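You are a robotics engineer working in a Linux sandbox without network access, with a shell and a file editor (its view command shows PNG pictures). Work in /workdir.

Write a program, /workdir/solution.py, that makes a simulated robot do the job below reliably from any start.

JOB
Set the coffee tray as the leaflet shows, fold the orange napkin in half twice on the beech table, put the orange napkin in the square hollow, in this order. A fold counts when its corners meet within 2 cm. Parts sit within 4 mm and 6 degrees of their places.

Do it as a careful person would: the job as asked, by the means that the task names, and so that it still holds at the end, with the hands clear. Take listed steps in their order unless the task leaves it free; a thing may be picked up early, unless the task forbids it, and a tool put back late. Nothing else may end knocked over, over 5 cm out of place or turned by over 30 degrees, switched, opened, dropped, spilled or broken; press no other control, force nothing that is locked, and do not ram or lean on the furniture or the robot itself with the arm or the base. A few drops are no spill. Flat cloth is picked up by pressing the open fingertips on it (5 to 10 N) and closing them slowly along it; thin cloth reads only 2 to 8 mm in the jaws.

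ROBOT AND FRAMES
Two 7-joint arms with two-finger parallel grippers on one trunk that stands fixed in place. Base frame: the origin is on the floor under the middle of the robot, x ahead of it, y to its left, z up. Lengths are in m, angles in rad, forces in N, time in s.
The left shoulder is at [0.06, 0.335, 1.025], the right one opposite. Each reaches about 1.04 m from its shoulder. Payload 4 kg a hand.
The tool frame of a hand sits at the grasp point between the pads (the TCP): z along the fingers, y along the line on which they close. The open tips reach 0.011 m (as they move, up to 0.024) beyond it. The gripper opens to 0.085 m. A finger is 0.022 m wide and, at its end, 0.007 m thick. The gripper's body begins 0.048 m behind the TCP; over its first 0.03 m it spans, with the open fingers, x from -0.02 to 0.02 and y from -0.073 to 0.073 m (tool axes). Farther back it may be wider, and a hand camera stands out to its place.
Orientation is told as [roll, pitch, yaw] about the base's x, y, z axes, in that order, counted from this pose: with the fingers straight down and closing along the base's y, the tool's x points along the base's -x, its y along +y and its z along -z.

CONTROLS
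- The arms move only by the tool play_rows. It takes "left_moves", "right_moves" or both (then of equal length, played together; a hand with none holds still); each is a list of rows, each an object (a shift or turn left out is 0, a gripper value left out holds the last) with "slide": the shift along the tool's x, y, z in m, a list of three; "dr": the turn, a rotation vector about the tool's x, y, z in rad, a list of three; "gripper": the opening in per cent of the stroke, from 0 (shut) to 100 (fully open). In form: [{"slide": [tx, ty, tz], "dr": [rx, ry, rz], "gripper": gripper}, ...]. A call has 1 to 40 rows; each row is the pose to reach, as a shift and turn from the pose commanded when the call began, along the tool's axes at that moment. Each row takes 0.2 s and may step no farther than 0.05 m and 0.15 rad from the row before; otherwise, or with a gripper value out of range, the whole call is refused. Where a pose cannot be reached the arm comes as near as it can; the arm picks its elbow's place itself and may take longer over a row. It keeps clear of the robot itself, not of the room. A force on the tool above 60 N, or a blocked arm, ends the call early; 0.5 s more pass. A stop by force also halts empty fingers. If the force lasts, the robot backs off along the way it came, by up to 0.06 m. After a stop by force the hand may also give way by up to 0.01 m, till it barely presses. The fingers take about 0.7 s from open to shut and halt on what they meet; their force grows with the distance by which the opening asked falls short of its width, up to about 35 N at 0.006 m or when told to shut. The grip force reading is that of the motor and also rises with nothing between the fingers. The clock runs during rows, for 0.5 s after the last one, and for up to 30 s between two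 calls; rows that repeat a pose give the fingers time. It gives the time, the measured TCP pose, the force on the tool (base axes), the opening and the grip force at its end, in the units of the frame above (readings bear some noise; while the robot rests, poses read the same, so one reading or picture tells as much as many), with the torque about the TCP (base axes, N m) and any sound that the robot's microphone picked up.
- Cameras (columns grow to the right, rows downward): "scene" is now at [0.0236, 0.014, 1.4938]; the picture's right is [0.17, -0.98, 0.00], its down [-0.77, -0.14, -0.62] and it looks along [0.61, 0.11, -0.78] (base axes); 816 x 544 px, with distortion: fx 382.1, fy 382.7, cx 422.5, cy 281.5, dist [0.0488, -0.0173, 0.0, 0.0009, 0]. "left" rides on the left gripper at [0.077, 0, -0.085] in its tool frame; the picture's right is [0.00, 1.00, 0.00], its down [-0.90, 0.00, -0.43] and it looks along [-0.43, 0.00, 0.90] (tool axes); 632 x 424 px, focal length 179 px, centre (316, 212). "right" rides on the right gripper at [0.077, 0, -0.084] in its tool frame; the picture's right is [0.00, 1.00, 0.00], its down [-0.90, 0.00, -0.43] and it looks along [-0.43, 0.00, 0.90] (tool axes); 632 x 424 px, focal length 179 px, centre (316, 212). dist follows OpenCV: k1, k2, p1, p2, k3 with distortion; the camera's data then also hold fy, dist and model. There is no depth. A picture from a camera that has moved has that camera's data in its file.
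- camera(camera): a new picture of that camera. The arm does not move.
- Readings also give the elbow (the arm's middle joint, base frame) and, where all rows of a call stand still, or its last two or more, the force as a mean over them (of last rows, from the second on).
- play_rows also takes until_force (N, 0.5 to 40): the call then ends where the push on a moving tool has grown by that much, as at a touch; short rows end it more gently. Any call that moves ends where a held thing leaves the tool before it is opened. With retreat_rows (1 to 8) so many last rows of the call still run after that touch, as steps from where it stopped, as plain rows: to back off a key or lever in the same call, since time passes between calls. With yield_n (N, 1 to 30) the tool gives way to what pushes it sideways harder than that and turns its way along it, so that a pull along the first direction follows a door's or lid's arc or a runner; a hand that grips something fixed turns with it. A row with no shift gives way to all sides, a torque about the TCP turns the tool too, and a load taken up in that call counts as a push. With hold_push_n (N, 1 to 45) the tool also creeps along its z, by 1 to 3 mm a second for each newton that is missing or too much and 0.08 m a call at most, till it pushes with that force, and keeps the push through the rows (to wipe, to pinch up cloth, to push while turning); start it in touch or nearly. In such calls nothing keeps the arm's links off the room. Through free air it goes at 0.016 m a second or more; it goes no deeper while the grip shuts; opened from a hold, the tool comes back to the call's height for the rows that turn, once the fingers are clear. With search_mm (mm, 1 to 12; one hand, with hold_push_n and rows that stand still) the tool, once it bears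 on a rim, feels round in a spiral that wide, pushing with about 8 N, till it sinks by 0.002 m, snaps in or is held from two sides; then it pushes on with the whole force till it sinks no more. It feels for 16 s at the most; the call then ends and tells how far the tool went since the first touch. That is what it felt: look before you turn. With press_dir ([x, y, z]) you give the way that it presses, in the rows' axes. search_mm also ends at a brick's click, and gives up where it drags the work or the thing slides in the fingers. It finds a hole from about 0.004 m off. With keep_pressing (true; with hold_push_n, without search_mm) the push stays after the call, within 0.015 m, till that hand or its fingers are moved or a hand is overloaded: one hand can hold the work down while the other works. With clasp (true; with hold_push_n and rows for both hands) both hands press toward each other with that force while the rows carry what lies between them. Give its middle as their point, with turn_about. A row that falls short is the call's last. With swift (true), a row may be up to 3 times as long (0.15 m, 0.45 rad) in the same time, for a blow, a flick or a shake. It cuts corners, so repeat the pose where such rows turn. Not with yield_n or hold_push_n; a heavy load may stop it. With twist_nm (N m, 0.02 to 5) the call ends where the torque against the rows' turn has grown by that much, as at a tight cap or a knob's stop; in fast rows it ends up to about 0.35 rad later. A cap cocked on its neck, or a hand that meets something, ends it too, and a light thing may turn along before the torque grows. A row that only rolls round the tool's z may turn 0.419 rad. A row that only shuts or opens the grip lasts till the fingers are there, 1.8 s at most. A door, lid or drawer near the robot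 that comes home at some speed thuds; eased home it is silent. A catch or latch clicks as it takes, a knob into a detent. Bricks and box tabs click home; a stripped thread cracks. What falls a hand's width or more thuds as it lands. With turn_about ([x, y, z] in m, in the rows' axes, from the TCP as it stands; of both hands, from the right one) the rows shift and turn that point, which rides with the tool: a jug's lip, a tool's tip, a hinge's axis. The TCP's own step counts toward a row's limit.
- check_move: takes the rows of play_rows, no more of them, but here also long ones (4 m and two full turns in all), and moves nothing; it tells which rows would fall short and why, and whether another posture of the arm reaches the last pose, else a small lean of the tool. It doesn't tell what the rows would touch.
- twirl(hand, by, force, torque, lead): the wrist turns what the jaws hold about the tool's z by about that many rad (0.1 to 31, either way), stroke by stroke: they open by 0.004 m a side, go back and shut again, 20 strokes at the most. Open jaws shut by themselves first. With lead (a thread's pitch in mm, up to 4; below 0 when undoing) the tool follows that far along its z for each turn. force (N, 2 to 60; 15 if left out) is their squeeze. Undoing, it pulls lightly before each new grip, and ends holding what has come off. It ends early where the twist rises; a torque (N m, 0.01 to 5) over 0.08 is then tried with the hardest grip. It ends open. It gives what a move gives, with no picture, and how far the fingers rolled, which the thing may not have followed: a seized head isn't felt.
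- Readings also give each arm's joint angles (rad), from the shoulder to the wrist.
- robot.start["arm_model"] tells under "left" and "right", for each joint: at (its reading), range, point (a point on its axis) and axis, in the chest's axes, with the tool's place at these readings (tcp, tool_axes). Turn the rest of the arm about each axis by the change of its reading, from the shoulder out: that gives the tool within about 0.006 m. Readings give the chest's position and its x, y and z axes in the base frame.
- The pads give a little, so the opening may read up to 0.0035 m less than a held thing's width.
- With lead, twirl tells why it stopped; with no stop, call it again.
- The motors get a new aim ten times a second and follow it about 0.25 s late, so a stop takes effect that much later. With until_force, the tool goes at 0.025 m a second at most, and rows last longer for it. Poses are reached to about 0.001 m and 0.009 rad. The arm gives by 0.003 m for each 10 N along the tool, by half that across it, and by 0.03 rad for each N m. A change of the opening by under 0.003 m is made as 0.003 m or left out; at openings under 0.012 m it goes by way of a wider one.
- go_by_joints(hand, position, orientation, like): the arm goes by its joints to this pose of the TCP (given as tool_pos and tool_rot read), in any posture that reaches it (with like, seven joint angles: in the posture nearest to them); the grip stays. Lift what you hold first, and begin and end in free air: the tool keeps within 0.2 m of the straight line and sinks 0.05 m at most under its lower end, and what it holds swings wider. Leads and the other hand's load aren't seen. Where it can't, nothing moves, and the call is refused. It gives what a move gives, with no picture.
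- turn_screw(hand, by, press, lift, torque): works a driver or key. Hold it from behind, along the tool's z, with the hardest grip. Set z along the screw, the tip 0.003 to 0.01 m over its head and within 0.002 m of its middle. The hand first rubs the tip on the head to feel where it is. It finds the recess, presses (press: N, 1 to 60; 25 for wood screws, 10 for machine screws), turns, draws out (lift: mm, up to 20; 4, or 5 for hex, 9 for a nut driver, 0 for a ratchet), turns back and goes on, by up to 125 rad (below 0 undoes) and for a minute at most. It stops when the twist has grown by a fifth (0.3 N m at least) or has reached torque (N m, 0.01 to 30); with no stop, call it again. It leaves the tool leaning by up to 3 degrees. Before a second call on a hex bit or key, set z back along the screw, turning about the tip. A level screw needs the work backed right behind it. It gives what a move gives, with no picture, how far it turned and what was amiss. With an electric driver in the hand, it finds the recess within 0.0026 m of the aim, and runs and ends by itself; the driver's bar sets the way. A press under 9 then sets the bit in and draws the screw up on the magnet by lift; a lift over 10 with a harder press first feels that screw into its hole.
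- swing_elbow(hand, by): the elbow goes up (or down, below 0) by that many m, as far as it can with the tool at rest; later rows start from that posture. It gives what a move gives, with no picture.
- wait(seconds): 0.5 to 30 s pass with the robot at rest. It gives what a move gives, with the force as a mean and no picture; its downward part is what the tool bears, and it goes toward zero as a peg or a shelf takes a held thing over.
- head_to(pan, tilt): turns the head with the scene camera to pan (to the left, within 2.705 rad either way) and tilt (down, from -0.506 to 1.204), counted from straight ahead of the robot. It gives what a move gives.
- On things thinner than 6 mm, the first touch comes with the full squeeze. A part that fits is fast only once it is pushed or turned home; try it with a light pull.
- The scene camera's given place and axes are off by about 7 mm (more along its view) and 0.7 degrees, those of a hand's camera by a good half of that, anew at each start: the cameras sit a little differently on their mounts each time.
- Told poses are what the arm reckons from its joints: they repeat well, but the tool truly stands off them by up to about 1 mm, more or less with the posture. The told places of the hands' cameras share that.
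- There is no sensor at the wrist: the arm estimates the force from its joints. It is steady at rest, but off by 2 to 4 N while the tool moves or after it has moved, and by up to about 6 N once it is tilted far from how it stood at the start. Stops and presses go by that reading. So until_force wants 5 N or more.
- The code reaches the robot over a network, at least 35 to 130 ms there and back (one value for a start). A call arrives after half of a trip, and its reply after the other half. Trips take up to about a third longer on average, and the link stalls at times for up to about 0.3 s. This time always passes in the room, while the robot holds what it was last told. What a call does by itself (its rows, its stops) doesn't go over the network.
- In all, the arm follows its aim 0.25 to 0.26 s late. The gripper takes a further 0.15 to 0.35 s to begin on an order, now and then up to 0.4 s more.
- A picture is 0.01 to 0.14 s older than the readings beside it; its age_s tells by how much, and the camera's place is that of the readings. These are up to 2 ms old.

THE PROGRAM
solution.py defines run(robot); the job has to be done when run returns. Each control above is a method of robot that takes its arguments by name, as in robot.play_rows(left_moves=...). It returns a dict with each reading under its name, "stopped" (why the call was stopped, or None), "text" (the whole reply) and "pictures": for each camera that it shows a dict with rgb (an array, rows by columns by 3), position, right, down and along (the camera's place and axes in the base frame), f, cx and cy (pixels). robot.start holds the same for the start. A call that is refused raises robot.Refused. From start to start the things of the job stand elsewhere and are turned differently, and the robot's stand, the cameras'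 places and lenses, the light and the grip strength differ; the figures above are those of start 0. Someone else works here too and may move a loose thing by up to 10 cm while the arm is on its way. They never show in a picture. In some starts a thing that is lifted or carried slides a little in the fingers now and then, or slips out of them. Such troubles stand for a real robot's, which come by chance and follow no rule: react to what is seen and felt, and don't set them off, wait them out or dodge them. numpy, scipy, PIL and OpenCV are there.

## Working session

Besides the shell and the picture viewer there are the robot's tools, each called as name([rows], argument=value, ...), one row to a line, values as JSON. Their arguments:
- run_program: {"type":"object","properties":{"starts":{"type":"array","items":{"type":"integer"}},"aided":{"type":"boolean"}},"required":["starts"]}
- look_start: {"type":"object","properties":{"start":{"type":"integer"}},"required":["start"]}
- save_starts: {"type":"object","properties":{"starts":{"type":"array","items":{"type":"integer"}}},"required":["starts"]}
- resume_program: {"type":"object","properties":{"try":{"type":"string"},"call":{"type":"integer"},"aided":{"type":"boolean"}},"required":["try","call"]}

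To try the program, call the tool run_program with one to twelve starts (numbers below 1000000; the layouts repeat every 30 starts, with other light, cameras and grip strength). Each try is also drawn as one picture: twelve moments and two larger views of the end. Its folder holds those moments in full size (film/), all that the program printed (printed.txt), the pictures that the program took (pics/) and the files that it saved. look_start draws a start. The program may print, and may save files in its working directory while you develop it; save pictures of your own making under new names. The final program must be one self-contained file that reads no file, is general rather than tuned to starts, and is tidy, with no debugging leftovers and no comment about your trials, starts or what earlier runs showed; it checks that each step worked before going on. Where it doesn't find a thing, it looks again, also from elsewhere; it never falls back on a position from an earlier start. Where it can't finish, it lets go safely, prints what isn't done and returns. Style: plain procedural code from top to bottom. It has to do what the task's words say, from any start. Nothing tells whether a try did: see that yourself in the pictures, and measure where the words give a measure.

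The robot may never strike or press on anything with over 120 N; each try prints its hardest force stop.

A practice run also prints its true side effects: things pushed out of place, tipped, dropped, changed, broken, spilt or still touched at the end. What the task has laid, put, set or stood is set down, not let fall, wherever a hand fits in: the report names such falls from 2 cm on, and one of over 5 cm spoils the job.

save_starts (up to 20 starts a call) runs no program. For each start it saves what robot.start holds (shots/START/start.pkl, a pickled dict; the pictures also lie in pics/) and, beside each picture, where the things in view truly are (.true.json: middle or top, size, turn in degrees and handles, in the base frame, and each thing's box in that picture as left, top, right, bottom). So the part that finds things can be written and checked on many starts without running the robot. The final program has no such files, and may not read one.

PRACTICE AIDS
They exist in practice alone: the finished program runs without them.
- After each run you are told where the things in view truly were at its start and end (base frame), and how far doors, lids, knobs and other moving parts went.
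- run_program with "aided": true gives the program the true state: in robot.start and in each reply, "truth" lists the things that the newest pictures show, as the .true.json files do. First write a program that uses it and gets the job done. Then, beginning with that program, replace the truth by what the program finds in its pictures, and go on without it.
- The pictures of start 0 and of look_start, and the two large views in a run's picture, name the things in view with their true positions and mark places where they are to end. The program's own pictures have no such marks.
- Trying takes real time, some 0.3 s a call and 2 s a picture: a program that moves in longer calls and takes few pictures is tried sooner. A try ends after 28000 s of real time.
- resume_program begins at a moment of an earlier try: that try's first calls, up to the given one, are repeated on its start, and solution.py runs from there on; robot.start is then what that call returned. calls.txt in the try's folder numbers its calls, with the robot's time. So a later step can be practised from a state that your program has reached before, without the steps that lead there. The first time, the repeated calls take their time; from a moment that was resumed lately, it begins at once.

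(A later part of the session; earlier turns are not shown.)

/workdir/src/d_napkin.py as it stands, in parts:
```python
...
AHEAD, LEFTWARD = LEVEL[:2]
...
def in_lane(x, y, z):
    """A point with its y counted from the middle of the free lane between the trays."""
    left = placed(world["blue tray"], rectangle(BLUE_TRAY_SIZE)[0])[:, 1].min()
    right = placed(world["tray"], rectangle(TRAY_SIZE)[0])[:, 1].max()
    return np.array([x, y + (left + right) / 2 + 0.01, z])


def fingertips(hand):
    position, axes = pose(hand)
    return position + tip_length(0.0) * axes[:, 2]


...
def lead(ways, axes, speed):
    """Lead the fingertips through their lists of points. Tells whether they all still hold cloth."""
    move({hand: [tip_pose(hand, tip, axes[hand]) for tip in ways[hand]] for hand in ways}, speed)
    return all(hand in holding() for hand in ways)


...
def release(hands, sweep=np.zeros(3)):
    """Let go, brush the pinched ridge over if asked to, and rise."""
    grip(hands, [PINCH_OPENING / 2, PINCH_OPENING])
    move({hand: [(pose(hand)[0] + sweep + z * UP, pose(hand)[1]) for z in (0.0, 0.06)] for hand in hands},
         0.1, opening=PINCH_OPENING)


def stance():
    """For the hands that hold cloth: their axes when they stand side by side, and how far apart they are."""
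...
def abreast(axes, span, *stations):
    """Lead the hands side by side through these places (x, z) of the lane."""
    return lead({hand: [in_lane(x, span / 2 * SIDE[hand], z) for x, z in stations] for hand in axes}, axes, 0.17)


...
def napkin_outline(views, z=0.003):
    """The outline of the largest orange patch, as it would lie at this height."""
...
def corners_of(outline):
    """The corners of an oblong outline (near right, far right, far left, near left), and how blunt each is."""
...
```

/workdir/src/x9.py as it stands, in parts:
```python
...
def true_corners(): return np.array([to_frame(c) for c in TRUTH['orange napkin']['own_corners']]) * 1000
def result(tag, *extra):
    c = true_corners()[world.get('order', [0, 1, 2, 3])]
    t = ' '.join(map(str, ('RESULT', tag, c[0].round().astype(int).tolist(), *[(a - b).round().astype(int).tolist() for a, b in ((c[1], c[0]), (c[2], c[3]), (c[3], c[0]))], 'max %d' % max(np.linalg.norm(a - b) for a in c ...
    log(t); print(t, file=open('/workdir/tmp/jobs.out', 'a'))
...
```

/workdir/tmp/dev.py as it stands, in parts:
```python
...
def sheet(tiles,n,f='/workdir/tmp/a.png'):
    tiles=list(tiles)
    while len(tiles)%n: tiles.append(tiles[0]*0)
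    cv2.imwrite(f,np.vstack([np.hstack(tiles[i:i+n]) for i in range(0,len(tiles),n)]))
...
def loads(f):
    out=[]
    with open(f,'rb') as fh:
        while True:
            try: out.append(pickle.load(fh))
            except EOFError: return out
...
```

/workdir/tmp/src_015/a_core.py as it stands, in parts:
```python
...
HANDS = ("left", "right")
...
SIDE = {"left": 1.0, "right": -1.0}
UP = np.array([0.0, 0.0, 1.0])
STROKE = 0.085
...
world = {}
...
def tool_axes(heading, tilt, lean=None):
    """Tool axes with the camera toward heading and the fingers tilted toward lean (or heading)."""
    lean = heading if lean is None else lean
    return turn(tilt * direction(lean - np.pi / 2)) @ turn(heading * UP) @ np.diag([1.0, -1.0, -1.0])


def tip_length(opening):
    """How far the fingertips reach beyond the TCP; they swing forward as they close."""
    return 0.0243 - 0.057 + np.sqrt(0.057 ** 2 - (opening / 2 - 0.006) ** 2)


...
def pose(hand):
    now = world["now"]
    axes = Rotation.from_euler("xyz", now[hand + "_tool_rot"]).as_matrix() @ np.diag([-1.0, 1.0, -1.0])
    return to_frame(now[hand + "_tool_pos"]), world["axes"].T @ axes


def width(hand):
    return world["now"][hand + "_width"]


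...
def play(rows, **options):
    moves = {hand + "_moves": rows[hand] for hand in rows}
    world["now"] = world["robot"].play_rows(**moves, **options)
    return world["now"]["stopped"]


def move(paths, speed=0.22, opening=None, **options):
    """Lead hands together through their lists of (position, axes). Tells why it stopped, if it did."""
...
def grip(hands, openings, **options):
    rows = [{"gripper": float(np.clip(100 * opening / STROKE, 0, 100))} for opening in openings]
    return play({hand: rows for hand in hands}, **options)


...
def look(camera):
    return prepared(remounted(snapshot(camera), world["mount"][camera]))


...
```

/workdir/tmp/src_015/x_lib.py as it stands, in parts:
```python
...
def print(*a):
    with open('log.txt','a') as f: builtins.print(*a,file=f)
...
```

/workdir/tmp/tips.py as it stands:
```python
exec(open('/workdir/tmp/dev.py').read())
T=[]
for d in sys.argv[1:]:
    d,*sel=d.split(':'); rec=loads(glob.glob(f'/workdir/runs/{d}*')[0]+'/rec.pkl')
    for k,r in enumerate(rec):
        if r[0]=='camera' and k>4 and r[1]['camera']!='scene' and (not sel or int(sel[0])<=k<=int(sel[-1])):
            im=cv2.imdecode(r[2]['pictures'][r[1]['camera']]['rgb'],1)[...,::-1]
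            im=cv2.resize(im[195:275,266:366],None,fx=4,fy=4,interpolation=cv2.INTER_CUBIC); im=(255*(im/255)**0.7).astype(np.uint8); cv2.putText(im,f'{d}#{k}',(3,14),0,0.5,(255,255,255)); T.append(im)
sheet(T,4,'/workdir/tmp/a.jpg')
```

resume_program(try="017_start15", call=112, aided=true)

```text
start 15: the program ran to its end; ended at 203 s after 14 calls; force stops 0; side effects: guest napkin is still touched; picture: runs/020_start15/film.png
truly, at the start (base frame, m): copper cup holder middle [0.62, 0.369, 0.763], turned -87.0 degrees; porcelain cup middle [0.616, 0.453, 0.765], turned -87.0 degrees; copper dome middle [0.73, 0.374, 0.763], turned -87.0 degrees; teal tumbler middle [0.736, 0.457, 0.781], turned -87.0 degrees; brass sweet dish middle [0.747, 0.54, 0.761], turned -87.0 degrees; pink sweet middle [0.597, 0.533, 0.752], turned -87.0 degrees; brass dish lid middle [0.672, 0.536, 0.76], turned -87.0 degrees; orange napkin middle [0.691, 0.118, 0.762], its own corners [[0.689, 0.095, 0.744], [0.778, 0.112, 0.741], [0.719, 0.101, 0.795], [0.577, 0.138, 0.741]], 24% lying open; beech table top [0.88, 0.13, 0.74], turned -90.0 degrees; square hollow top [0.632, -0.17, 0.748], turned -90.0 degrees; blue cup tray middle [0.676, 0.451, 0.747], turned -87.0 degrees
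truly, at the end (base frame, m): copper cup holder middle [0.62, 0.369, 0.763], turned -87.0 degrees; porcelain cup middle [0.616, 0.453, 0.765], turned -87.0 degrees; copper dome middle [0.73, 0.374, 0.763], turned -87.0 degrees; teal tumbler middle [0.736, 0.457, 0.781], turned -87.0 degrees; brass sweet dish middle [0.747, 0.54, 0.761], turned -87.0 degrees; pink sweet middle [0.597, 0.533, 0.752], turned -87.0 degrees; brass dish lid middle [0.672, 0.536, 0.76], turned -87.0 degrees; orange napkin middle [0.589, 0.131, 0.757], its own corners [[0.523, 0.027, 0.741], [0.512, 0.048, 0.741], [0.491, 0.21, 0.741], [0.508, 0.221, 0.741]], 40% lying open; beech table top [0.88, 0.13, 0.74], turned -90.0 degrees; square hollow top [0.632, -0.17, 0.748], turned -90.0 degrees; blue cup tray middle [0.676, 0.451, 0.747], turned -87.0 degrees; walnut coffee tray middle [0.68, -0.17, 0.748], turned -90.0 degrees
real 73 clock 202.6
```

resume_program(try="017_start15", call=112, aided=true)

```text
start 15: the program ran to its end; ended at 207 s after 14 calls; force stops 0; side effects: guest napkin is still touched; picture: runs/021_start15/film.png
truly, at the start (base frame, m): copper cup holder middle [0.62, 0.369, 0.763], turned -87.0 degrees; porcelain cup middle [0.616, 0.453, 0.765], turned -87.0 degrees; copper dome middle [0.73, 0.374, 0.763], turned -87.0 degrees; teal tumbler middle [0.736, 0.457, 0.781], turned -87.0 degrees; brass sweet dish middle [0.747, 0.54, 0.761], turned -87.0 degrees; pink sweet middle [0.597, 0.533, 0.752], turned -87.0 degrees; brass dish lid middle [0.672, 0.536, 0.76], turned -87.0 degrees; orange napkin middle [0.691, 0.118, 0.762], its own corners [[0.689, 0.095, 0.744], [0.778, 0.112, 0.741], [0.719, 0.101, 0.795],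 [0.577, 0.138, 0.741]], 24% lying open; beech table top [0.88, 0.13, 0.74], turned -90.0 degrees; square hollow top [0.632, -0.17, 0.748], turned -90.0 degrees; blue cup tray middle [0.676, 0.451, 0.747], turned -87.0 degrees
truly, at the end (base frame, m): copper cup holder middle [0.62, 0.369, 0.763], turned -87.0 degrees; porcelain cup middle [0.616, 0.453, 0.765], turned -87.0 degrees; copper dome middle [0.73, 0.374, 0.763], turned -87.0 degrees; teal tumbler middle [0.736, 0.457, 0.781], turned -87.0 degrees; brass sweet dish middle [0.747, 0.54, 0.761], turned -87.0 degrees; pink sweet middle [0.597, 0.533, 0.752], turned -87.0 degrees; brass dish lid middle [0.672, 0.536, 0.76], turned -87.0 degrees; orange napkin middle [0.593, 0.132, 0.751], its own corners [[0.532, 0.003, 0.741], [0.511, 0.043, 0.741], [0.496, 0.228, 0.741], [0.525, 0.255, 0.742]], 45% lying open; beech table top [0.88, 0.13, 0.74], turned -90.0 degrees; square hollow top [0.632, -0.17, 0.748], turned -90.0 degrees; blue cup tray middle [0.676, 0.451, 0.747], turned -87.0 degrees; walnut coffee tray middle [0.68, -0.17, 0.748], turned -90.0 degrees
real 86 clock 207.2
```

resume_program(try="017_start15", call=112, aided=true)

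```text
start 15: the program ran to its end; ended at 203 s after 14 calls; force stops 0; side effects: guest napkin is still touched; picture: runs/022_start15/film.png
truly, at the start (base frame, m): copper cup holder middle [0.62, 0.369, 0.763], turned -87.0 degrees; porcelain cup middle [0.616, 0.453, 0.765], turned -87.0 degrees; copper dome middle [0.73, 0.374, 0.763], turned -87.0 degrees; teal tumbler middle [0.736, 0.457, 0.781], turned -87.0 degrees; brass sweet dish middle [0.747, 0.54, 0.761], turned -87.0 degrees; pink sweet middle [0.597, 0.533, 0.752], turned -87.0 degrees; brass dish lid middle [0.672, 0.536, 0.76], turned -87.0 degrees; orange napkin middle [0.691, 0.118, 0.762], its own corners [[0.689, 0.095, 0.744], [0.778, 0.112, 0.741], [0.719, 0.101, 0.795], [0.577, 0.138, 0.741]], 24% lying open; beech table top [0.88, 0.13, 0.74], turned -90.0 degrees; square hollow top [0.632, -0.17, 0.748], turned -90.0 degrees; blue cup tray middle [0.676, 0.451, 0.747], turned -87.0 degrees
truly, at the end (base frame, m): copper cup holder middle [0.62, 0.369, 0.763], turned -87.0 degrees; porcelain cup middle [0.616, 0.453, 0.765], turned -87.0 degrees; copper dome middle [0.73, 0.374, 0.763], turned -87.0 degrees; teal tumbler middle [0.736, 0.457, 0.781], turned -87.0 degrees; brass sweet dish middle [0.747, 0.54, 0.761], turned -87.0 degrees; pink sweet middle [0.597, 0.533, 0.752], turned -87.0 degrees; brass dish lid middle [0.672, 0.536, 0.76], turned -87.0 degrees; orange napkin middle [0.588, 0.135, 0.76], its own corners [[0.511, 0.05, 0.741], [0.505, 0.059, 0.741], [0.497, 0.217, 0.741], [0.507, 0.214, 0.741]], 38% lying open; beech table top [0.88, 0.13, 0.74], turned -90.0 degrees; square hollow top [0.632, -0.17, 0.748], turned -90.0 degrees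; blue cup tray middle [0.676, 0.451, 0.747], turned -87.0 degrees; walnut coffee tray middle [0.68, -0.17, 0.748], turned -90.0 degrees
real 71 clock 202.4
```

```bash
cd /workdir; cat tmp/jobs.out; python3 tmp/tips.py 020 021 022
```

```text
== 020_start15 017_start15 112 gather()
RESULT start [60, 136, 1] [-6, 9, 0] [-9, 6, 0] [13, -291, 0] max 300 top 17 w40.1/39.5
gathered top in L21 R19 | bottom L20 R18 [ 1. -4.  7.] [80.1 -4.4  1.3] w26.8 192.6
raised top in L21 R19 | bottom L20 R18 [-0. -1. -4.] [77.9 -4.3  4.4] w30.0 194.5
shut top in L38 R36 | bottom L23 R23 [ 1. -2. -1.] [77.9 -4.2  4.9] w3.2 201.2
lifted top in L70 R62 | bottom L50 R47 [ 0. -4. -3.] [77.6 -4.4 54.3] w3.2 202.6
== 021_start15 017_start15 112 gather(0.05, 0.022, 0.004)
RESULT start [60, 136, 1] [-6, 9, 0] [-9, 6, 0] [13, -291, 0] max 300 top 17 w40.1/39.5
gathered top in L18 R19 | bottom L15 R18 [ 1. -3.  8.] [79.6 -3.8  1.7] w19.6 192.4
raised top in L20 R19 | bottom L15 R17 [ 2. -2. -2.] [78.1 -5.2  3.2] w19.2 194.2
shut top in L21 R27 | bottom L16 R22 [ 2. -3.  2.] [78.6 -4.9  5. ] w4.0 205.3
lifted top in L52 R57 | bottom L16 R23 [ 0. -2. -1.] [77.8 -4.5 53.1] w2.1 207.2
== 022_start15 017_start15 112 gather(0.07, 0.03, 0.006, dy=0.004)
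RESULT start [60, 136, 1] [-6, 9, 0] [-9, 6, 0] [13, -291, 0] max 300 top 17 w40.1/39.5
gathered top in L25 R27 | bottom L23 R25 [ 2. -2.  7.] [79.9  0.   1. ] w30.4 192.4
raised top in L26 R25 | bottom L24 R24 [ 1. -2. -2.] [77.5 -0.9  5.5] w29.6 194.4
shut top in L35 R45 | bottom L30 R44 [ 2. -3. -1.] [77.6 -0.9  5.8] w3.6 201.1
lifted top in L63 R73 | bottom L57 R70 [ 1. -2. -2.] [77.8 -1.  55.2] w3.6 202.4
```

View /workdir/tmp/a.jpg

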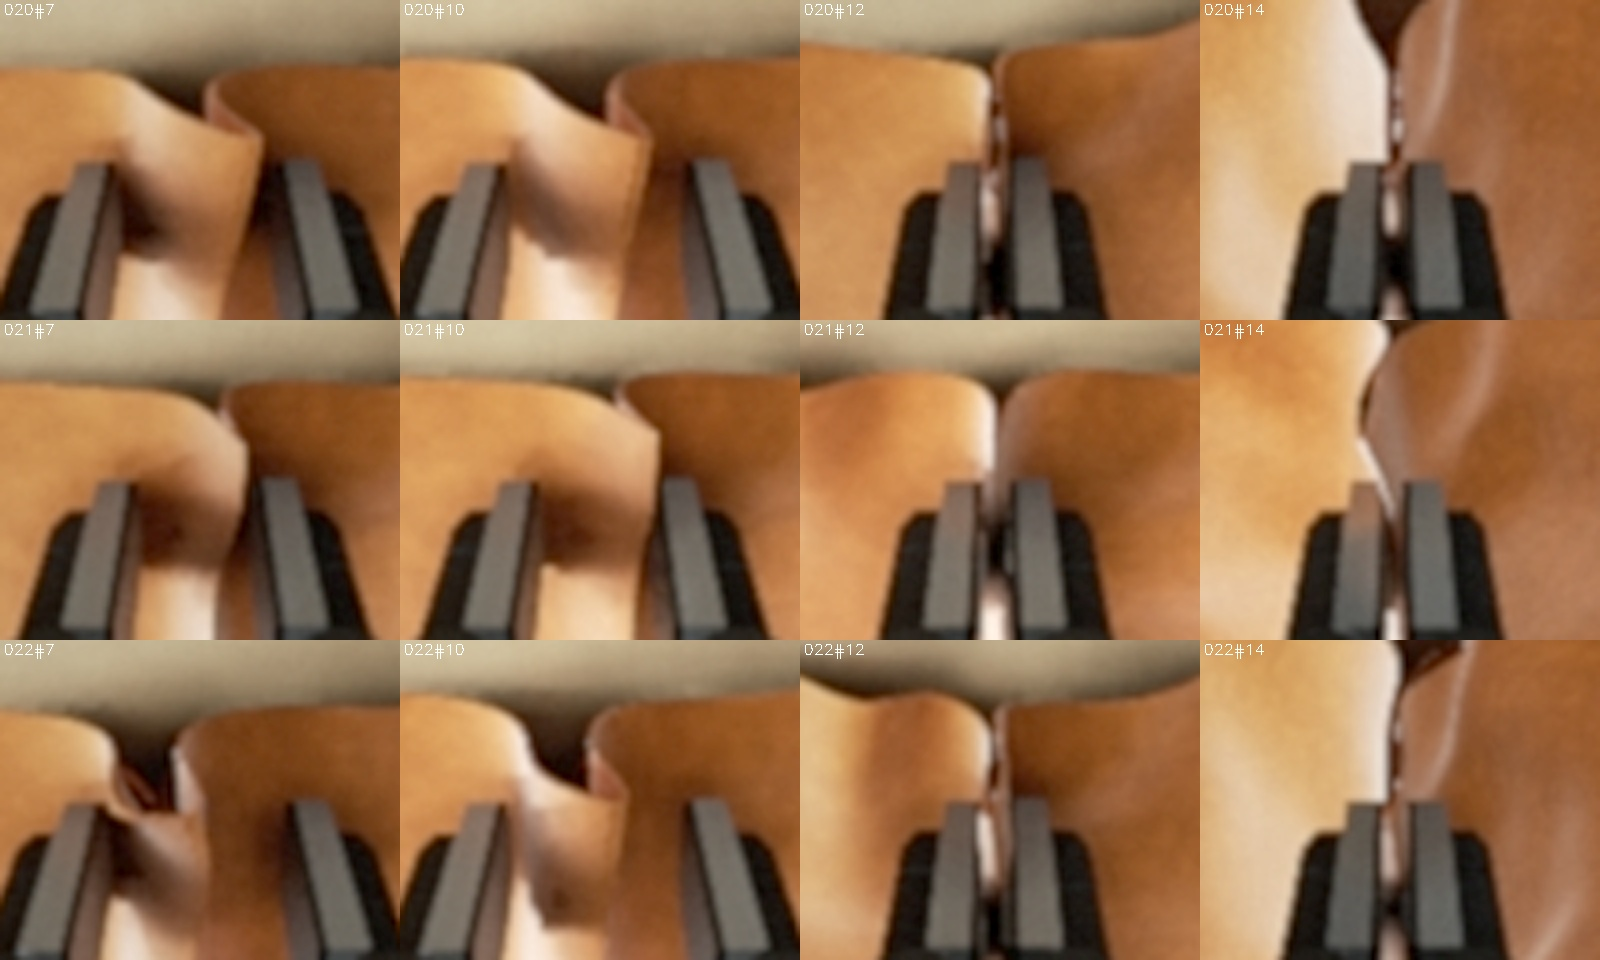

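```bash
cd /workdir; cat > tmp/joblib.py <<'E'
def say(*a): print(*a, file=open('/workdir/tmp/jobs.out', 'a'))
def corners_now(tag): say(tag, true_corners()[world['order']].round().astype(int).tolist(), 'w%.1f/%.1f' % (1000 * width('left'), 1000 * width('right')), 'top %d' % (1000 * TRUTH['orange napkin']['top_z'] - 740))
def lip_pose(lip, axes, opening):
    n = axes[:, 1] * np.sign(axes[2, 1])
    return lip + opening / 2 * n - tip_length(opening) * axes[:, 2], axes
def scoop(ys, axes, op=0.045, low=-0.028, gap=0.003, pics=True):
    def at(x, z, o): return {h: lip_pose(np.array([x - 0.011 * abs(axes[h][0, 0]), ys[h], z]), axes[h], o) for h in ys}
    def go(stations, speed, **kw): S = [at(*s) for s in stations]; return move({h: [s[h] for s in S] for h in ys}, speed, **kw)
    def pic():
        if pics:
            for h in ys: world['robot'].camera(camera=h)
    go([(-0.06, 0.08, op), (-0.05, low, op)], 0.2, opening=op)
    go([(-gap, low, op)], 0.08); pic()
    go([(-gap, 0.002, op)], 0.05); pic(); corners_now('raised')
    rows = {h: [{'slide': (pose(h)[1].T @ (at(-gap, 0.002, o)[h][0] - pose(h)[0])).tolist(), 'gripper': 100 * o / STROKE} for o in np.linspace(op, 0, 10)[1:]] for h in ys}
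    play(rows); pic(); corners_now('shut')
def over(hang=0.022, tau=0.9, carry=True):
    axes, span = stance()
    abreast(axes, span, (0.17, 0.18), (-0.06, 0.18), (-0.06, 0.05), (0.12, 0.04), (0.16, 0.008)); corners_now('laid')
    c = corners_of(napkin_outline([look(h) for h in HANDS]))[0]; near = {'right': c[0], 'left': c[3]}; say('seen', c[[3, 0]] * 1000)
    xs = {h: fingertips(h)[0] - near[h][0] - hang for h in HANDS}
    lead({h: [in_lane(x, span / 2 * SIDE[h], z) for x, z in ((0.08, 0.15), (-0.05, 0.15), (-0.05, 0.05), (xs[h] - 0.04, 0.035), (xs[h], 0.008))] for h in HANDS}, axes, 0.17)
    corners_now('overhang')
    release(['right'], 0.04 * AHEAD); corners_now('released')
    A = tool_axes(np.pi / 2, tau, 0.0)
    move({'right': [lip_pose(np.array([-0.04, -0.05, 0.1]), A, 0.045)]})
    scoop({'right': near['left'][1] - 0.013}, {'right': A})
    if not carry: return
    middle = (near['left'][1] + near['right'][1]) / 2; paths = {h: [] for h in HANDS}
    for s in np.linspace(0, 1, 9)[1:]:
        for h, a in (('left', tool_axes(np.pi * (s - 0.5), 0.3 * abs(1 - 2 * s))), ('right', tool_axes(np.pi * (0.5 - s), tau, 0.0))):
            t = fingertips(h); tip = np.array([t[0], t[1] + 2 * s * (middle - t[1]), t[2] + 0.11 * np.sin(np.pi * s) + s * (0.005 if h == 'left' else 0.008)])
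            paths[h].append((tip - tip_length(0.0) * a[:, 2], a))
    move(paths, 0.15); result('carried'); corners_now('carried'); world['robot'].camera(camera='right')
    release(['left'], 0.04 * AHEAD)
    grip(['right'], [0.02]); move({'right': [(pose('right')[0] + d, pose('right')[1]) for d in (-0.04 * AHEAD, -0.04 * AHEAD + 0.06 * UP)]}, 0.1)
    result('fold2'); corners_now('fold2'); look('left'); look('right')
E
cat > tmp/jobs.txt <<'E'
017_start15 104 over()
E
rm -f tmp/jobs.out; python3 -c "
import pickle;m=pickle.load(open('/workdir/shots/0/start.pkl','rb'))['arm_model']['left'];print(m)"
```

```text
{'at': [0.00698, 0.57945, 0.73182, 1.31388, -0.38135, 1.38858, -2.43159], 'range': [[-3.05433, 3.05433], [-2.19911, 2.19911], [-3.05433, 3.05433], [0.03491, 2.53073], [-3.05433, 3.05433], [-2.04204, 2.04204], [-3.05433, 3.05433]], 'point': [[0.06, 0.33, -0.1284], [0.06, 0.3354, 0.0], [0.1753, 0.3409, 0.176], [0.294, 0.3354, 0.3498], [0.453, 0.4642, 0.3096], [0.5321, 0.532, 0.2904], [0.5321, 0.5318, 0.1229]], 'axis': [[0.0, 0.0, -1.0], [0.0071, 1.0, 0.0], [0.5475, -0.0039, 0.8368], [-0.5539, 0.7479, 0.3659], [0.7457, 0.6411, -0.1814], [-0.6519, 0.7583, 0.0], [-0.0002, -0.0002, -1.0]], 'slides': [False, False, False, False, False, False, False], 'tcp': [0.5321, 0.5318, -0.0191], 'tool_axes': [[-1.0, -0.0001, 0.0002], [-0.0001, 1.0, -0.0002], [-0.0002, -0.0002, -1.0]]}
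```

resume_program(try="017_start15", call=104, aided=true)

```text
start 15: the program ran to its end; ended at 215 s after 26 calls; force stops 0; side effects: none; picture: runs/023_start15/film.png
truly, at the start (base frame, m): copper cup holder middle [0.62, 0.369, 0.763], turned -87.0 degrees; porcelain cup middle [0.616, 0.453, 0.765], turned -87.0 degrees; copper dome middle [0.73, 0.374, 0.763], turned -87.0 degrees; teal tumbler middle [0.736, 0.457, 0.781], turned -87.0 degrees; brass sweet dish middle [0.747, 0.54, 0.761], turned -87.0 degrees; pink sweet middle [0.597, 0.533, 0.752], turned -87.0 degrees; brass dish lid middle [0.672, 0.536, 0.76], turned -87.0 degrees; orange napkin middle [0.691, 0.118, 0.762], its own corners [[0.689, 0.095, 0.744], [0.778, 0.112, 0.741], [0.719, 0.101, 0.795], [0.577, 0.138, 0.741]], 24% lying open; beech table top [0.88, 0.13, 0.74], turned -90.0 degrees; square hollow top [0.632, -0.17, 0.748], turned -90.0 degrees; blue cup tray middle [0.676, 0.451, 0.747], turned -87.0 degrees
truly, at the end (base frame, m): copper cup holder middle [0.62, 0.369, 0.763], turned -87.0 degrees; porcelain cup middle [0.616, 0.453, 0.765], turned -87.0 degrees; copper dome middle [0.73, 0.374, 0.763], turned -87.0 degrees; teal tumbler middle [0.736, 0.457, 0.781], turned -87.0 degrees; brass sweet dish middle [0.747, 0.54, 0.761], turned -87.0 degrees; pink sweet middle [0.597, 0.533, 0.752], turned -87.0 degrees; brass dish lid middle [0.672, 0.536, 0.76], turned -87.0 degrees; orange napkin middle [0.513, 0.062, 0.742], its own corners [[0.468, -0.016, 0.73], [0.462, -0.006, 0.716], [0.428, 0.046, 0.699], [0.437, 0.098, 0.754]], 25% lying open; beech table top [0.88, 0.13, 0.74], turned -90.0 degrees; square hollow top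 [0.632, -0.17, 0.748], turned -90.0 degrees; walnut coffee tray middle [0.68, -0.17, 0.748], turned -90.0 degrees; blue cup tray middle [0.676, 0.451, 0.747], turned -87.0 degrees
real 676 clock 214.6
```

```bash
cd /workdir; cat tmp/jobs.out; grep -v TRUE runs/023_start15/log.txt | cut -c1-200
```

```text
== 023_start15 017_start15 104 over()
laid [[38, 135, 1], [29, 142, 1], [42, -147, 1], [54, -156, 1]] w2.1/1.5 top 22
seen [[  30.2275  141.9799    0.    ]
 [  39.9303 -155.3701    0.    ]]
overhang [[-13, 138, -7], [-22, 147, -11], [-18, -144, -13], [-7, -154, -4]] w2.1/1.5 top 23
released [[-13, 138, -7], [-22, 147, -11], [-16, -144, -16], [-7, -153, -6]] w2.1/40.1 top 22
raised [[-13, 134, 14], [-22, 144, 19], [-17, -144, -16], [-7, -153, -7]] w2.1/44.8 top 22
shut [[-13, 133, 16], [-21, 143, 23], [-17, -144, -16], [-7, -153, -7]] w2.1/2.1 top 23
RESULT carried [-9, -83, 98] [-6, -4, 9] [-9, 11, -10] [-1, -68, -107] max 136 top 107 w2.1/2.1
carried [[-9, -83, 98], [-15, -87, 107], [-19, -140, -19], [-10, -151, -9]] w2.1/2.1 top 107
RESULT fold2 [-41, -37, 13] [-9, -52, -54] [-6, 10, -14] [31, -114, -23] max 120 top 34 w40.1/19.9
fold2 [[-41, -37, 13], [-50, -89, -41], [-16, -141, -24], [-10, -151, -10]] w40.1/19.9 top 34
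 /workdir/runs/023_start15 13
 #1 t174/483  L25 [160.8, 132.0, 34.5] R(h-1.57 t0.31) F[-2, 0, 3] w2.1 R25 [160.4, -131.8, 33.9] R(h1.57 t0.30) F[2, -3, 0] w1.5 
 #3 cam left
 #5 cam right
 #6 t181/516  L18 [108.2, 131.1, 33.2] R(h-1.57 t0.30) F[-4, 0, 2] w2.1 R18 [99.1, -131.1, 35.0] R(h1.58 t0.30) F[0, -2, 0] w1.5 
 #7 t183/524  R2 [98.9, -131.1, 35.1] R(h1.58 t0.30) F[0, -1, -1] w40.1 
 #8 t184/531  R5 [138.6, -130.7, 94.7] R(h1.58 t0.30) F[2, -2, -1] w40.1 
 #9 t189/552  R7 [-42.3, -49.6, 132.3] R(h1.57 t0.90) F[4, -4, 0] w40.1 
 #10 t191/560  R8 [-53.6, 128.5, 1.8] R(h1.57 t0.91) F[2, -4, 0] w44.8 
 #11 t193/566  R3 [-6.2, 128.9, 2.1] R(h1.58 t0.90) F[5, -5, 0] w44.8 
 #12 cam right
 #13 t194/575  R4 [-6.6, 128.6, 33.7] R(h1.57 t0.90) F[3, -6, 0] w44.8 
 #14 cam right
 #15 t197/586  R9 [-19.5, 129.4, 20.6] R(h1.56 t0.91) F[4, -6, 4] w2.1 MISS4 
 #16 cam right
 #17 t206/639  L32 [103.2, -84.5, 106.9] R(h0.89 t0.16) F[-8, 2, 0] w2.1 MISS91 R32 [-17.5, -78.2, 99.1] R(h-1.04 t0.90) F[6, -3, 0] w2.1 MISS95 right hand out of reach, approached as far as the arm c
 RESULT carried [-9, -83, 98] [-6, -4, 9] [-9, 11, -10] [-1, -68, -107] max 136 top 107 w2.1/2.1
 #18 cam right
 #19 t209/654  L2 [101.7, -85.9, 107.1] R(h0.89 t0.16) F[-2, 0, 2] w40.1 
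 #20 t210/660  L5 [145.3, -83.7, 166.6] R(h0.89 t0.16) F[-1, 0, 2] w40.1 MISS4 
 #21 t211/666  R1 [-19.5, -77.3, 98.1] R(h-1.03 t0.89) F[4, -3, 0] w19.9 
 #22 t212/669  R5 [-20.7, -76.5, 97.9] R(h-1.03 t0.89) F[3, -3, 0] w19.9 MISS72 right hand out of reach, approached as far as the arm can: row 1 (row 1: joint 6, 7 at its end (1 is at the shoulder); s
 RESULT fold2 [-41, -37, 13] [-9, -52, -54] [-6, 10, -14] [31, -114, -23] max 120 top 34 w40.1/19.9
 #24 cam left
 #26 cam right
```

```bash
cd /workdir; python3 - <<'E'
exec(open('/workdir/tmp/dev.py').read())
rec=loads('runs/023_start15/rec.pkl')
print(rec[17][2]['text'][-900:]); print(rec[15][2]['right_joint angles'],rec[17][2]['right_joint angles'])
T=[]
for k in (12,14,16,18):
    r=rec[k]; T.append(cv2.resize(cv2.imdecode(r[2]['pictures'][r[1]['camera']]['rgb'],1)[120:360,136:496,::-1],None,fx=2,fy=2))
sheet(T,2,'tmp/a.jpg')
E
```

```text
0.17, -0.36, -0.06]
left_width: 0.0021
left_gripper_force: 32.9
left_joint angles: [0.791, 0.859, 0.429, 1.262, -0.187, 1.052, -1.297]
left_elbow: [0.2889, 0.107, 1.2981]
right_tool_pos: [0.4604, 0.0565, 0.8391]
right_tool_rot: [-0.738, 0.566, 2.105]
right_ft_force: [6.0, -3.2, 0.1]
right_wrist_torque: [-0.04, 0.03, 0.11]
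right_width: 0.0021
right_gripper_force: 32.6
right_joint angles: [0.442, 1.473, -1.452, 1.937, 2.185, 2.051, -3.063]
right_elbow: [0.4429, -0.1609, 1.0721]
right hand out of reach, approached as far as the arm can: row 25 (row 25: joint 6, 7 at its end (1 is at the shoulder); short by 0.009 m and 0.07 rad)
left joints allow a turn about the tool's z of: [5.061, -2.094]
right joints allow a turn about the tool's z of: [0.0, -6.283]
chest position: [-0.0, -0.0001, 1.0246]
chest axes: [[1.0, -0.0001, 0.0], [0.0001, 1.0, 0.0], [0.0, 0.0, 1.0]]
head pan, tilt: [0.147, 0.88]
[1.47, 1.223, 0.333, 1.154, 0.866, 0.796, -0.449] [0.442, 1.473, -1.452, 1.937, 2.185, 2.051, -3.063]
```

View /workdir/tmp/a.jpg

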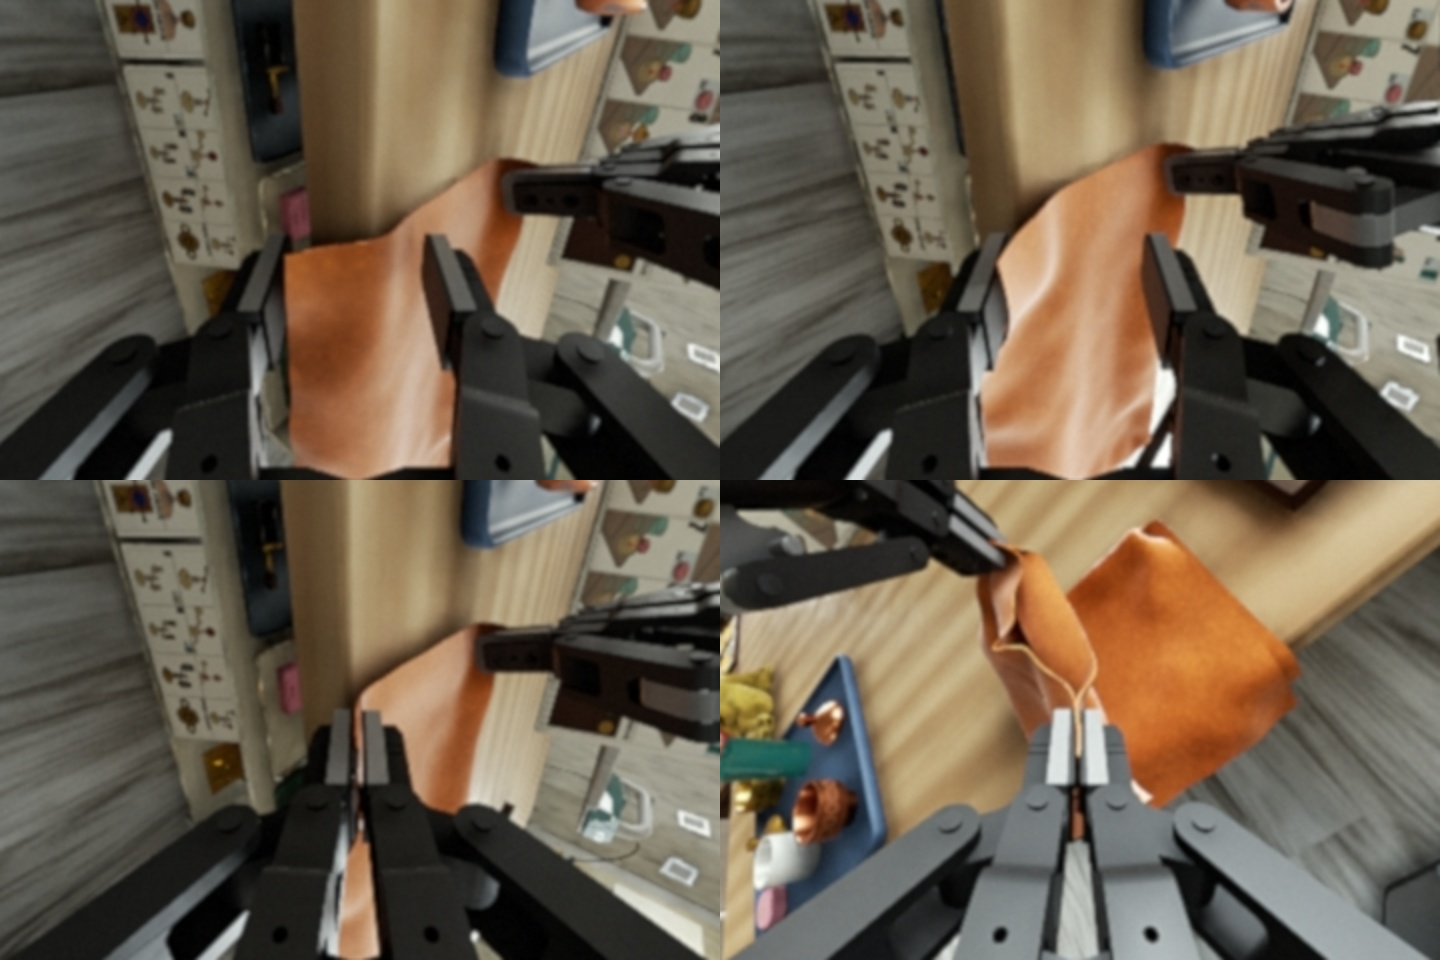

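```bash
cd /workdir; grep -n "def table_grid" -A6 src/b_things.py; grep -n "def tint_map" -A22 src/b_things.py; sed -n 1,45p src/b_things.py; grep -n "def rest_pose" -A62 src/c_parts.py; grep -n "def obstacles" -A45 src/c_parts.py; python3 - <<'E'
import json,glob,collections
c=collections.defaultdict(list)
for s in range(30):
    for f in glob.glob(f'/workdir/shots/{s}/pics/*scene*.true.json'):
        for t in json.load(open(f))['things']:
            if t['name']=='beech table': c[str({k:v for k,v in t.items() if k in('top','centre','yaw')})].append(s)
for k in sorted(c): print(k,c[k])
E
```

```text
103:def table_grid(step, z):
104-    return grid(np.arange(-0.04, 0.5, step), np.arange(-0.62, 0.62, step), [z])[:, :, 0]
105-
106-
107-def set_frame(table, views=()):
108-    """Move the frame to the middle of the table's front edge, and the views with it."""
109-    middle, axes = table
78:def tint_map(views, name, points):
79-    """The share of the views that show the thing's tint at each point; steep views count most."""
80-    hits, total = 0.0, 1e-3
81-    for view in views:
82-        weight = unit(view["position"] - points)[..., 2] ** 4
83-        hit, seen = tinted(view, name, points)
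84-        hits, total = hits + weight * hit, total + weight * seen
85-    return hits / total
86-
87-
88-def best_rectangle(evidence, points, size, angles, allowed=True):
89-    """The place of the rectangle that has most evidence inside and least around it, and its score."""
90-    step = points[1, 0, 0] - points[0, 0, 0]
91-    span = np.arange(-(half := int(np.linalg.norm(size) / 2 / step) + 6), half + 1) * step
92-    best = (-np.inf, None)
93-    for angle in angles:
94-        gap = outside_by((np.zeros(3), turn(angle * UP)), size, grid(span, span, [0.0])[:, :, 0]) / step
95-        inner, outer = (gap < 0) * (1 + 4.0 * (gap > -6)), 1.0 * ((gap > 0) & (gap < 6))
96-        scores = cv2.filter2D(evidence.astype(np.float32), -1, inner / inner.sum() - outer / outer.sum(),
97-                              borderType=cv2.BORDER_CONSTANT) * allowed
98-        if scores.max() > best[0]:
99-            best = scores.max(), (at_height(points.reshape(-1, 3)[scores.argmax()], 0), turn(angle * UP))
100-    return best[::-1]


# ---------------------------------------------------------------- the things

TABLE_HEIGHT = 0.74
TABLE_SIZE = np.array([0.79, 1.19])
BLUE_TRAY_SIZE = np.array([0.25, 0.26])
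TRAY_SIZE = np.array([0.3, 0.204])
TRAY_TOP = 0.016
HOLLOW_FLOOR = 0.008
SQUARE_MIDDLE = np.array([-0.048, 0.0, HOLLOW_FLOOR])
SQUARE_SIZE = np.array([0.188, 0.188])
# x, y and radius of the round hollows, in the coffee tray's frame.
HOLLOWS = {"holder": (0.0984, 0.066, 0.019), "tumbler": (0.0984, 0.004, 0.023), "dish": (0.0984, -0.0625, 0.027)}

# Ranges of log red/green, log green/blue and log brightness, counted from the table's own tint.
TINTS = {"holder": ((0.35, 0.0, -1.5), (1.9, 0.75, 0.1)), "cup": ((-0.28, -0.4, -2.2), (-0.04, -0.07, 0.5)),
         "dome": ((0.14, -0.02, -0.55), (0.75, 0.45, 0.35)), "tumbler": ((-2.0, -0.5, -1.6), (-0.5, 0.3, 0.1)),
         "dish": ((0.05, 0.45, -1.5), (0.85, 1.9, 0.25)), "sweet": ((-0.08, -0.52, -0.5), (0.33, -0.17, 0.5)),
         "lid": ((-0.1, 0.33, -0.5), (0.24, 1.1, 0.4)), "blue tray": ((-0.65, -0.75, -1.6), (-0.24, -0.35, -0.1)),
         "tray": ((0.0, -0.25, -2.2), (0.35, 0.15, -0.35)), "napkin": ((0.22, 0.05, -0.6), (1.2, 0.8, 0.4)),
         "table": ((-0.1, -0.13, -0.6), (0.15, 0.25, 0.5))}

# The parts in the leaflet's order. Each is round: its section is given as (radius, height) in mm.
SECTIONS = {
    "holder": [(0, 0), (17, 0), (17, 9), (23.5, 10), (26.7, 19), (28.5, 38), (25.5, 38), (24, 14), (0, 14)],
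    "cup": [(0, 0), (20.5, 0), (22.5, 3), (23.5, 42), (20.3, 42), (19.3, 3), (0, 3)],
    "dome": [(0, 0), (18, 0), (18, 6), (24.8, 6), (23.5, 9.5), (20, 14.5), (14, 20), (5, 24), (3.5, 26), (6, 28.5),
             (7, 32), (6.5, 35.5), (3.5, 38), (0, 39)],
    "tumbler": [(0, 0), (21.3, 0), (25, 75), (22.5, 75), (19.5, 10.5), (0, 10.5)],
    "dish": [(0, 0), (25, 0), (25, 9), (27.5, 12), (29.4, 34), (26, 34), (21, 9), (0, 9)],
    "sweet": [(0, 0), (19, 0), (19.2, 14.5), (17.5, 16), (0, 16)],
    "lid": [(0, 0), (24, 0), (24, 6), (29.3, 7), (29, 8.5), (18, 11.5), (4, 14), (4, 22), (8, 24), (8, 30), (5, 32),
            (0, 32)]}
SECTIONS = {name: np.array(section) / 1000 for name, section in SECTIONS.items()}
# The tilts at which a part that has fallen over can come to rest.
LYING_TILTS = {"holder": (1.1, 1.5, np.pi), "cup": (1.55, np.pi), "dome": (2.15,), "tumbler": (1.52, np.pi),
               "dish": (1.48, np.pi), "sweet": (1.57,), "lid": (2.35,)}
# What a part sits in, how high over that thing's foot, and how far it sinks in.
SEATS = {"holder": ("tray", HOLLOW_FLOOR, 0.008), "cup": ("holder", 0.014, 0.024), "dome": ("cup", 0.036, 0.006),
         "tumbler": ("tray", HOLLOW_FLOOR, 0.008), "dish": ("tray", HOLLOW_FLOOR, 0.008),
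         "sweet": ("dish", 0.009, 0.025), "lid": ("dish", 0.028, 0.006)}
LEVEL = np.eye(3)
SLIDE = np.eye(6)[:2] * 0.01
SLIDE_AND_SPIN = np.eye(6)[[0, 1, 5]] * [[0.01], [0.01], [0.05]]
10:def rest_pose(hand):
11-    return at_height(shoulder(hand) + 0.46 * direction(0.35 * SIDE[hand]), 0.26), tool_axes(0.0, 0.2)
12-
13-
14-def route(hand, position, axes):
15-    """The way to a pose over all that stands on the table."""
16-    here, turned = pose(hand)
17-    return [(at_height(here, max(here[2], TRAVEL_HEIGHT)), turned),
18-            (at_height(position, max(position[2], TRAVEL_HEIGHT)), axes), (position, axes)]
19-
20-
21-def make_room(hand, point):
22-    """Send the other hand to its rest if it is near where this one is to work."""
23-    other = OTHER[hand]
24-    here = pose(other)[0]
25-    if (here[1] - point[1]) * SIDE[other] < 0.36 and np.linalg.norm(here - rest_pose(other)[0]) > 0.02:
26-        move({other: route(other, *rest_pose(other))})
27-
28-
29-def travel(hand, position, axes):
30-    make_room(hand, position)
31-    if np.linalg.norm(pose(hand)[0] - position) > 0.002 or np.abs(pose(hand)[1] - axes).max() > 0.02:
32-        rise, *rest = route(hand, position, axes)
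33-        if rise[0][2] > pose(hand)[0][2] + 0.01:
34-            move({hand: [rise]})
35-        move({hand: rest}, opening=STROKE)
36-
37-
38-def nearer_hand(point):
39-    return min(HANDS, key=lambda hand: np.linalg.norm(point - shoulder(hand)))
40-
41-
42-def look_at(point, distance=0.3, hand=None):
43-    hand = hand or nearer_hand(point)
44-    travel(hand, *view_pose(hand, point, distance))
45-    return look(hand)
46-
47-
48-def survey():
49-    """Find the table, learn how the hand cameras sit, and find the trays, the napkin and the parts."""
50-    robot = world["robot"]
51-    pan, tilt = robot.start["head pan, tilt"]
52-    for offset in (0.0, 0.6, -0.6, 1.2, -1.2):
53-        world["now"] = robot.head_to(pan=pan + offset, tilt=tilt)
54-        if find_table(prepared(snapshot("scene"))):
55-            break
56-    else:
57-        return False
58-    shots = {hand: [] for hand in HANDS}
59-    targets = {hand: np.array([0.18, 0.26 * SIDE[hand], 0.0]) for hand in HANDS}
60-    sense = {hand: np.sign(winding(hand)) for hand in HANDS}
61-    for distance in (0.3, 0.35):
62-        for heading, tilt in ((2.7, 0.1), (1.9, 0.45), (1.1, 0.0), (0.2, 0.2), (-0.6, 0.45)):
63-            move({hand: [view_pose(hand, target, distance, bearing(hand, target) + sense[hand] * heading, tilt)]
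64-                  for hand, target in targets.items()}, opening=STROKE)
65-            for hand in HANDS:
66-                shots[hand].append(snapshot(hand))
67-        mounts = {hand: find_mount(shots[hand]) for hand in HANDS}
68-        if all(sure for _, sure in mounts.values()):
69-            break
70-    world["mount"] = {hand: mounts[hand][0] for hand in HANDS}
71-    views = {hand: [prepared(remounted(shot, world["mount"][hand])) for shot in shots[hand][-4:]] for hand in HANDS}
72-    world["table tint"] = {hand: table_tint(views[hand]) for hand in HANDS}
141:def obstacles(*but):
142-    """Points on the tops of the table, the trays, the heaped napkin and the parts."""
143-    ground = table_grid(0.008, 0.0).reshape(-1, 3)
144-    ground[:, 2] = ground_height(ground)
145-    rim = placed(world["blue tray"], rectangle(BLUE_TRAY_SIZE - 0.004)[0] + 0.014 * UP)
146-    parts = [placed(world[name], SURFACES[name]) for name in SECTIONS if name in world and name not in but]
147-    return np.vstack([ground, rim, world["heap"], *parts])
148-
149-
150-def around(point, cloud):
151-    return cloud[np.linalg.norm(cloud - point, axis=1) < 0.25]
152-
153-
154-def clearance(position, axes, opening, cloud, enough=0.01):
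155-    """The least gap between the gripper and the points, up to what is enough."""
156-    local = (cloud - position) @ axes
157-    boxes = gripper_boxes(opening)
158-    local = local[((local > boxes.min((0, 1)) - enough) & (local < boxes.max((0, 1)) + enough)).all(1), None]
159-    return np.maximum(boxes[:, 0] - local, local - boxes[:, 1]).max(-1).min(initial=enough)
160-
161-
162-def merit_of(hand, position, axes, opening, cloud):
163-    """How good a pose is to work in: in reach, clear of things, little twisted and leaning away from the shoulder."""
164-    ahead = direction(bearing(hand, position))
165-    twist = pose_numbers(hand, position, axes)[6] - bearing(hand, position)
166-    if abs(twist) > 2.7 or not all(reaches(hand, at_height(position, z), axes) for z in (position[2], TRAVEL_HEIGHT)):
167-        return -np.inf
168-    gap, lean = clearance(position, axes, opening, cloud), at_height(axes[:, 2], 0.0)
169-    awry = np.linalg.norm(lean) * (np.linalg.norm(lean) - lean @ ahead)
170-    return 400 * min(gap, 0.004) + 100 * gap - 0.1 * twist ** 2 - 3 * awry
171-
172-
173-def grasp(name, place, axes):
174-    """The TCP's position for holding the part at this place, and the part's place in the tool frame."""
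175-    height, depth, span = hold_of(name)
176-    position = placed(place, height * UP) - (tip_length(span) - depth) * axes[:, 2]
177-    return position, ((place[0] - position) @ axes, axes.T @ place[1])
178-
179-
180-def put_position(name, held, spot, axes):
181-    """The TCP's position at which the held part touches down on the spot."""
182-    return resting(name, spot, axes @ held[1])[0] - axes @ held[0]
183-
184-
185-def plan_carry(hand, name, goal):
186-    """How the hand best takes a level part to the goal: (hand, goal, axes to pick, axes to put), and its merit."""
{'top': [0.573, -0.672, 0.74], 'yaw': -135.0} [3]
{'top': [0.88, 0.08, 0.74], 'yaw': -90.0} [13, 19, 20, 22]
{'top': [0.88, 0.13, 0.74], 'yaw': -90.0} [0, 1, 2, 4, 5, 6, 7, 9, 12, 14, 15, 16, 17, 18, 21, 23, 24, 25, 27, 28, 29]
{'top': [0.88, 0.18, 0.74], 'yaw': -90.0} [8, 11]
{'top': [0.88, 0.23, 0.74], 'yaw': -90.0} [10, 26]
```

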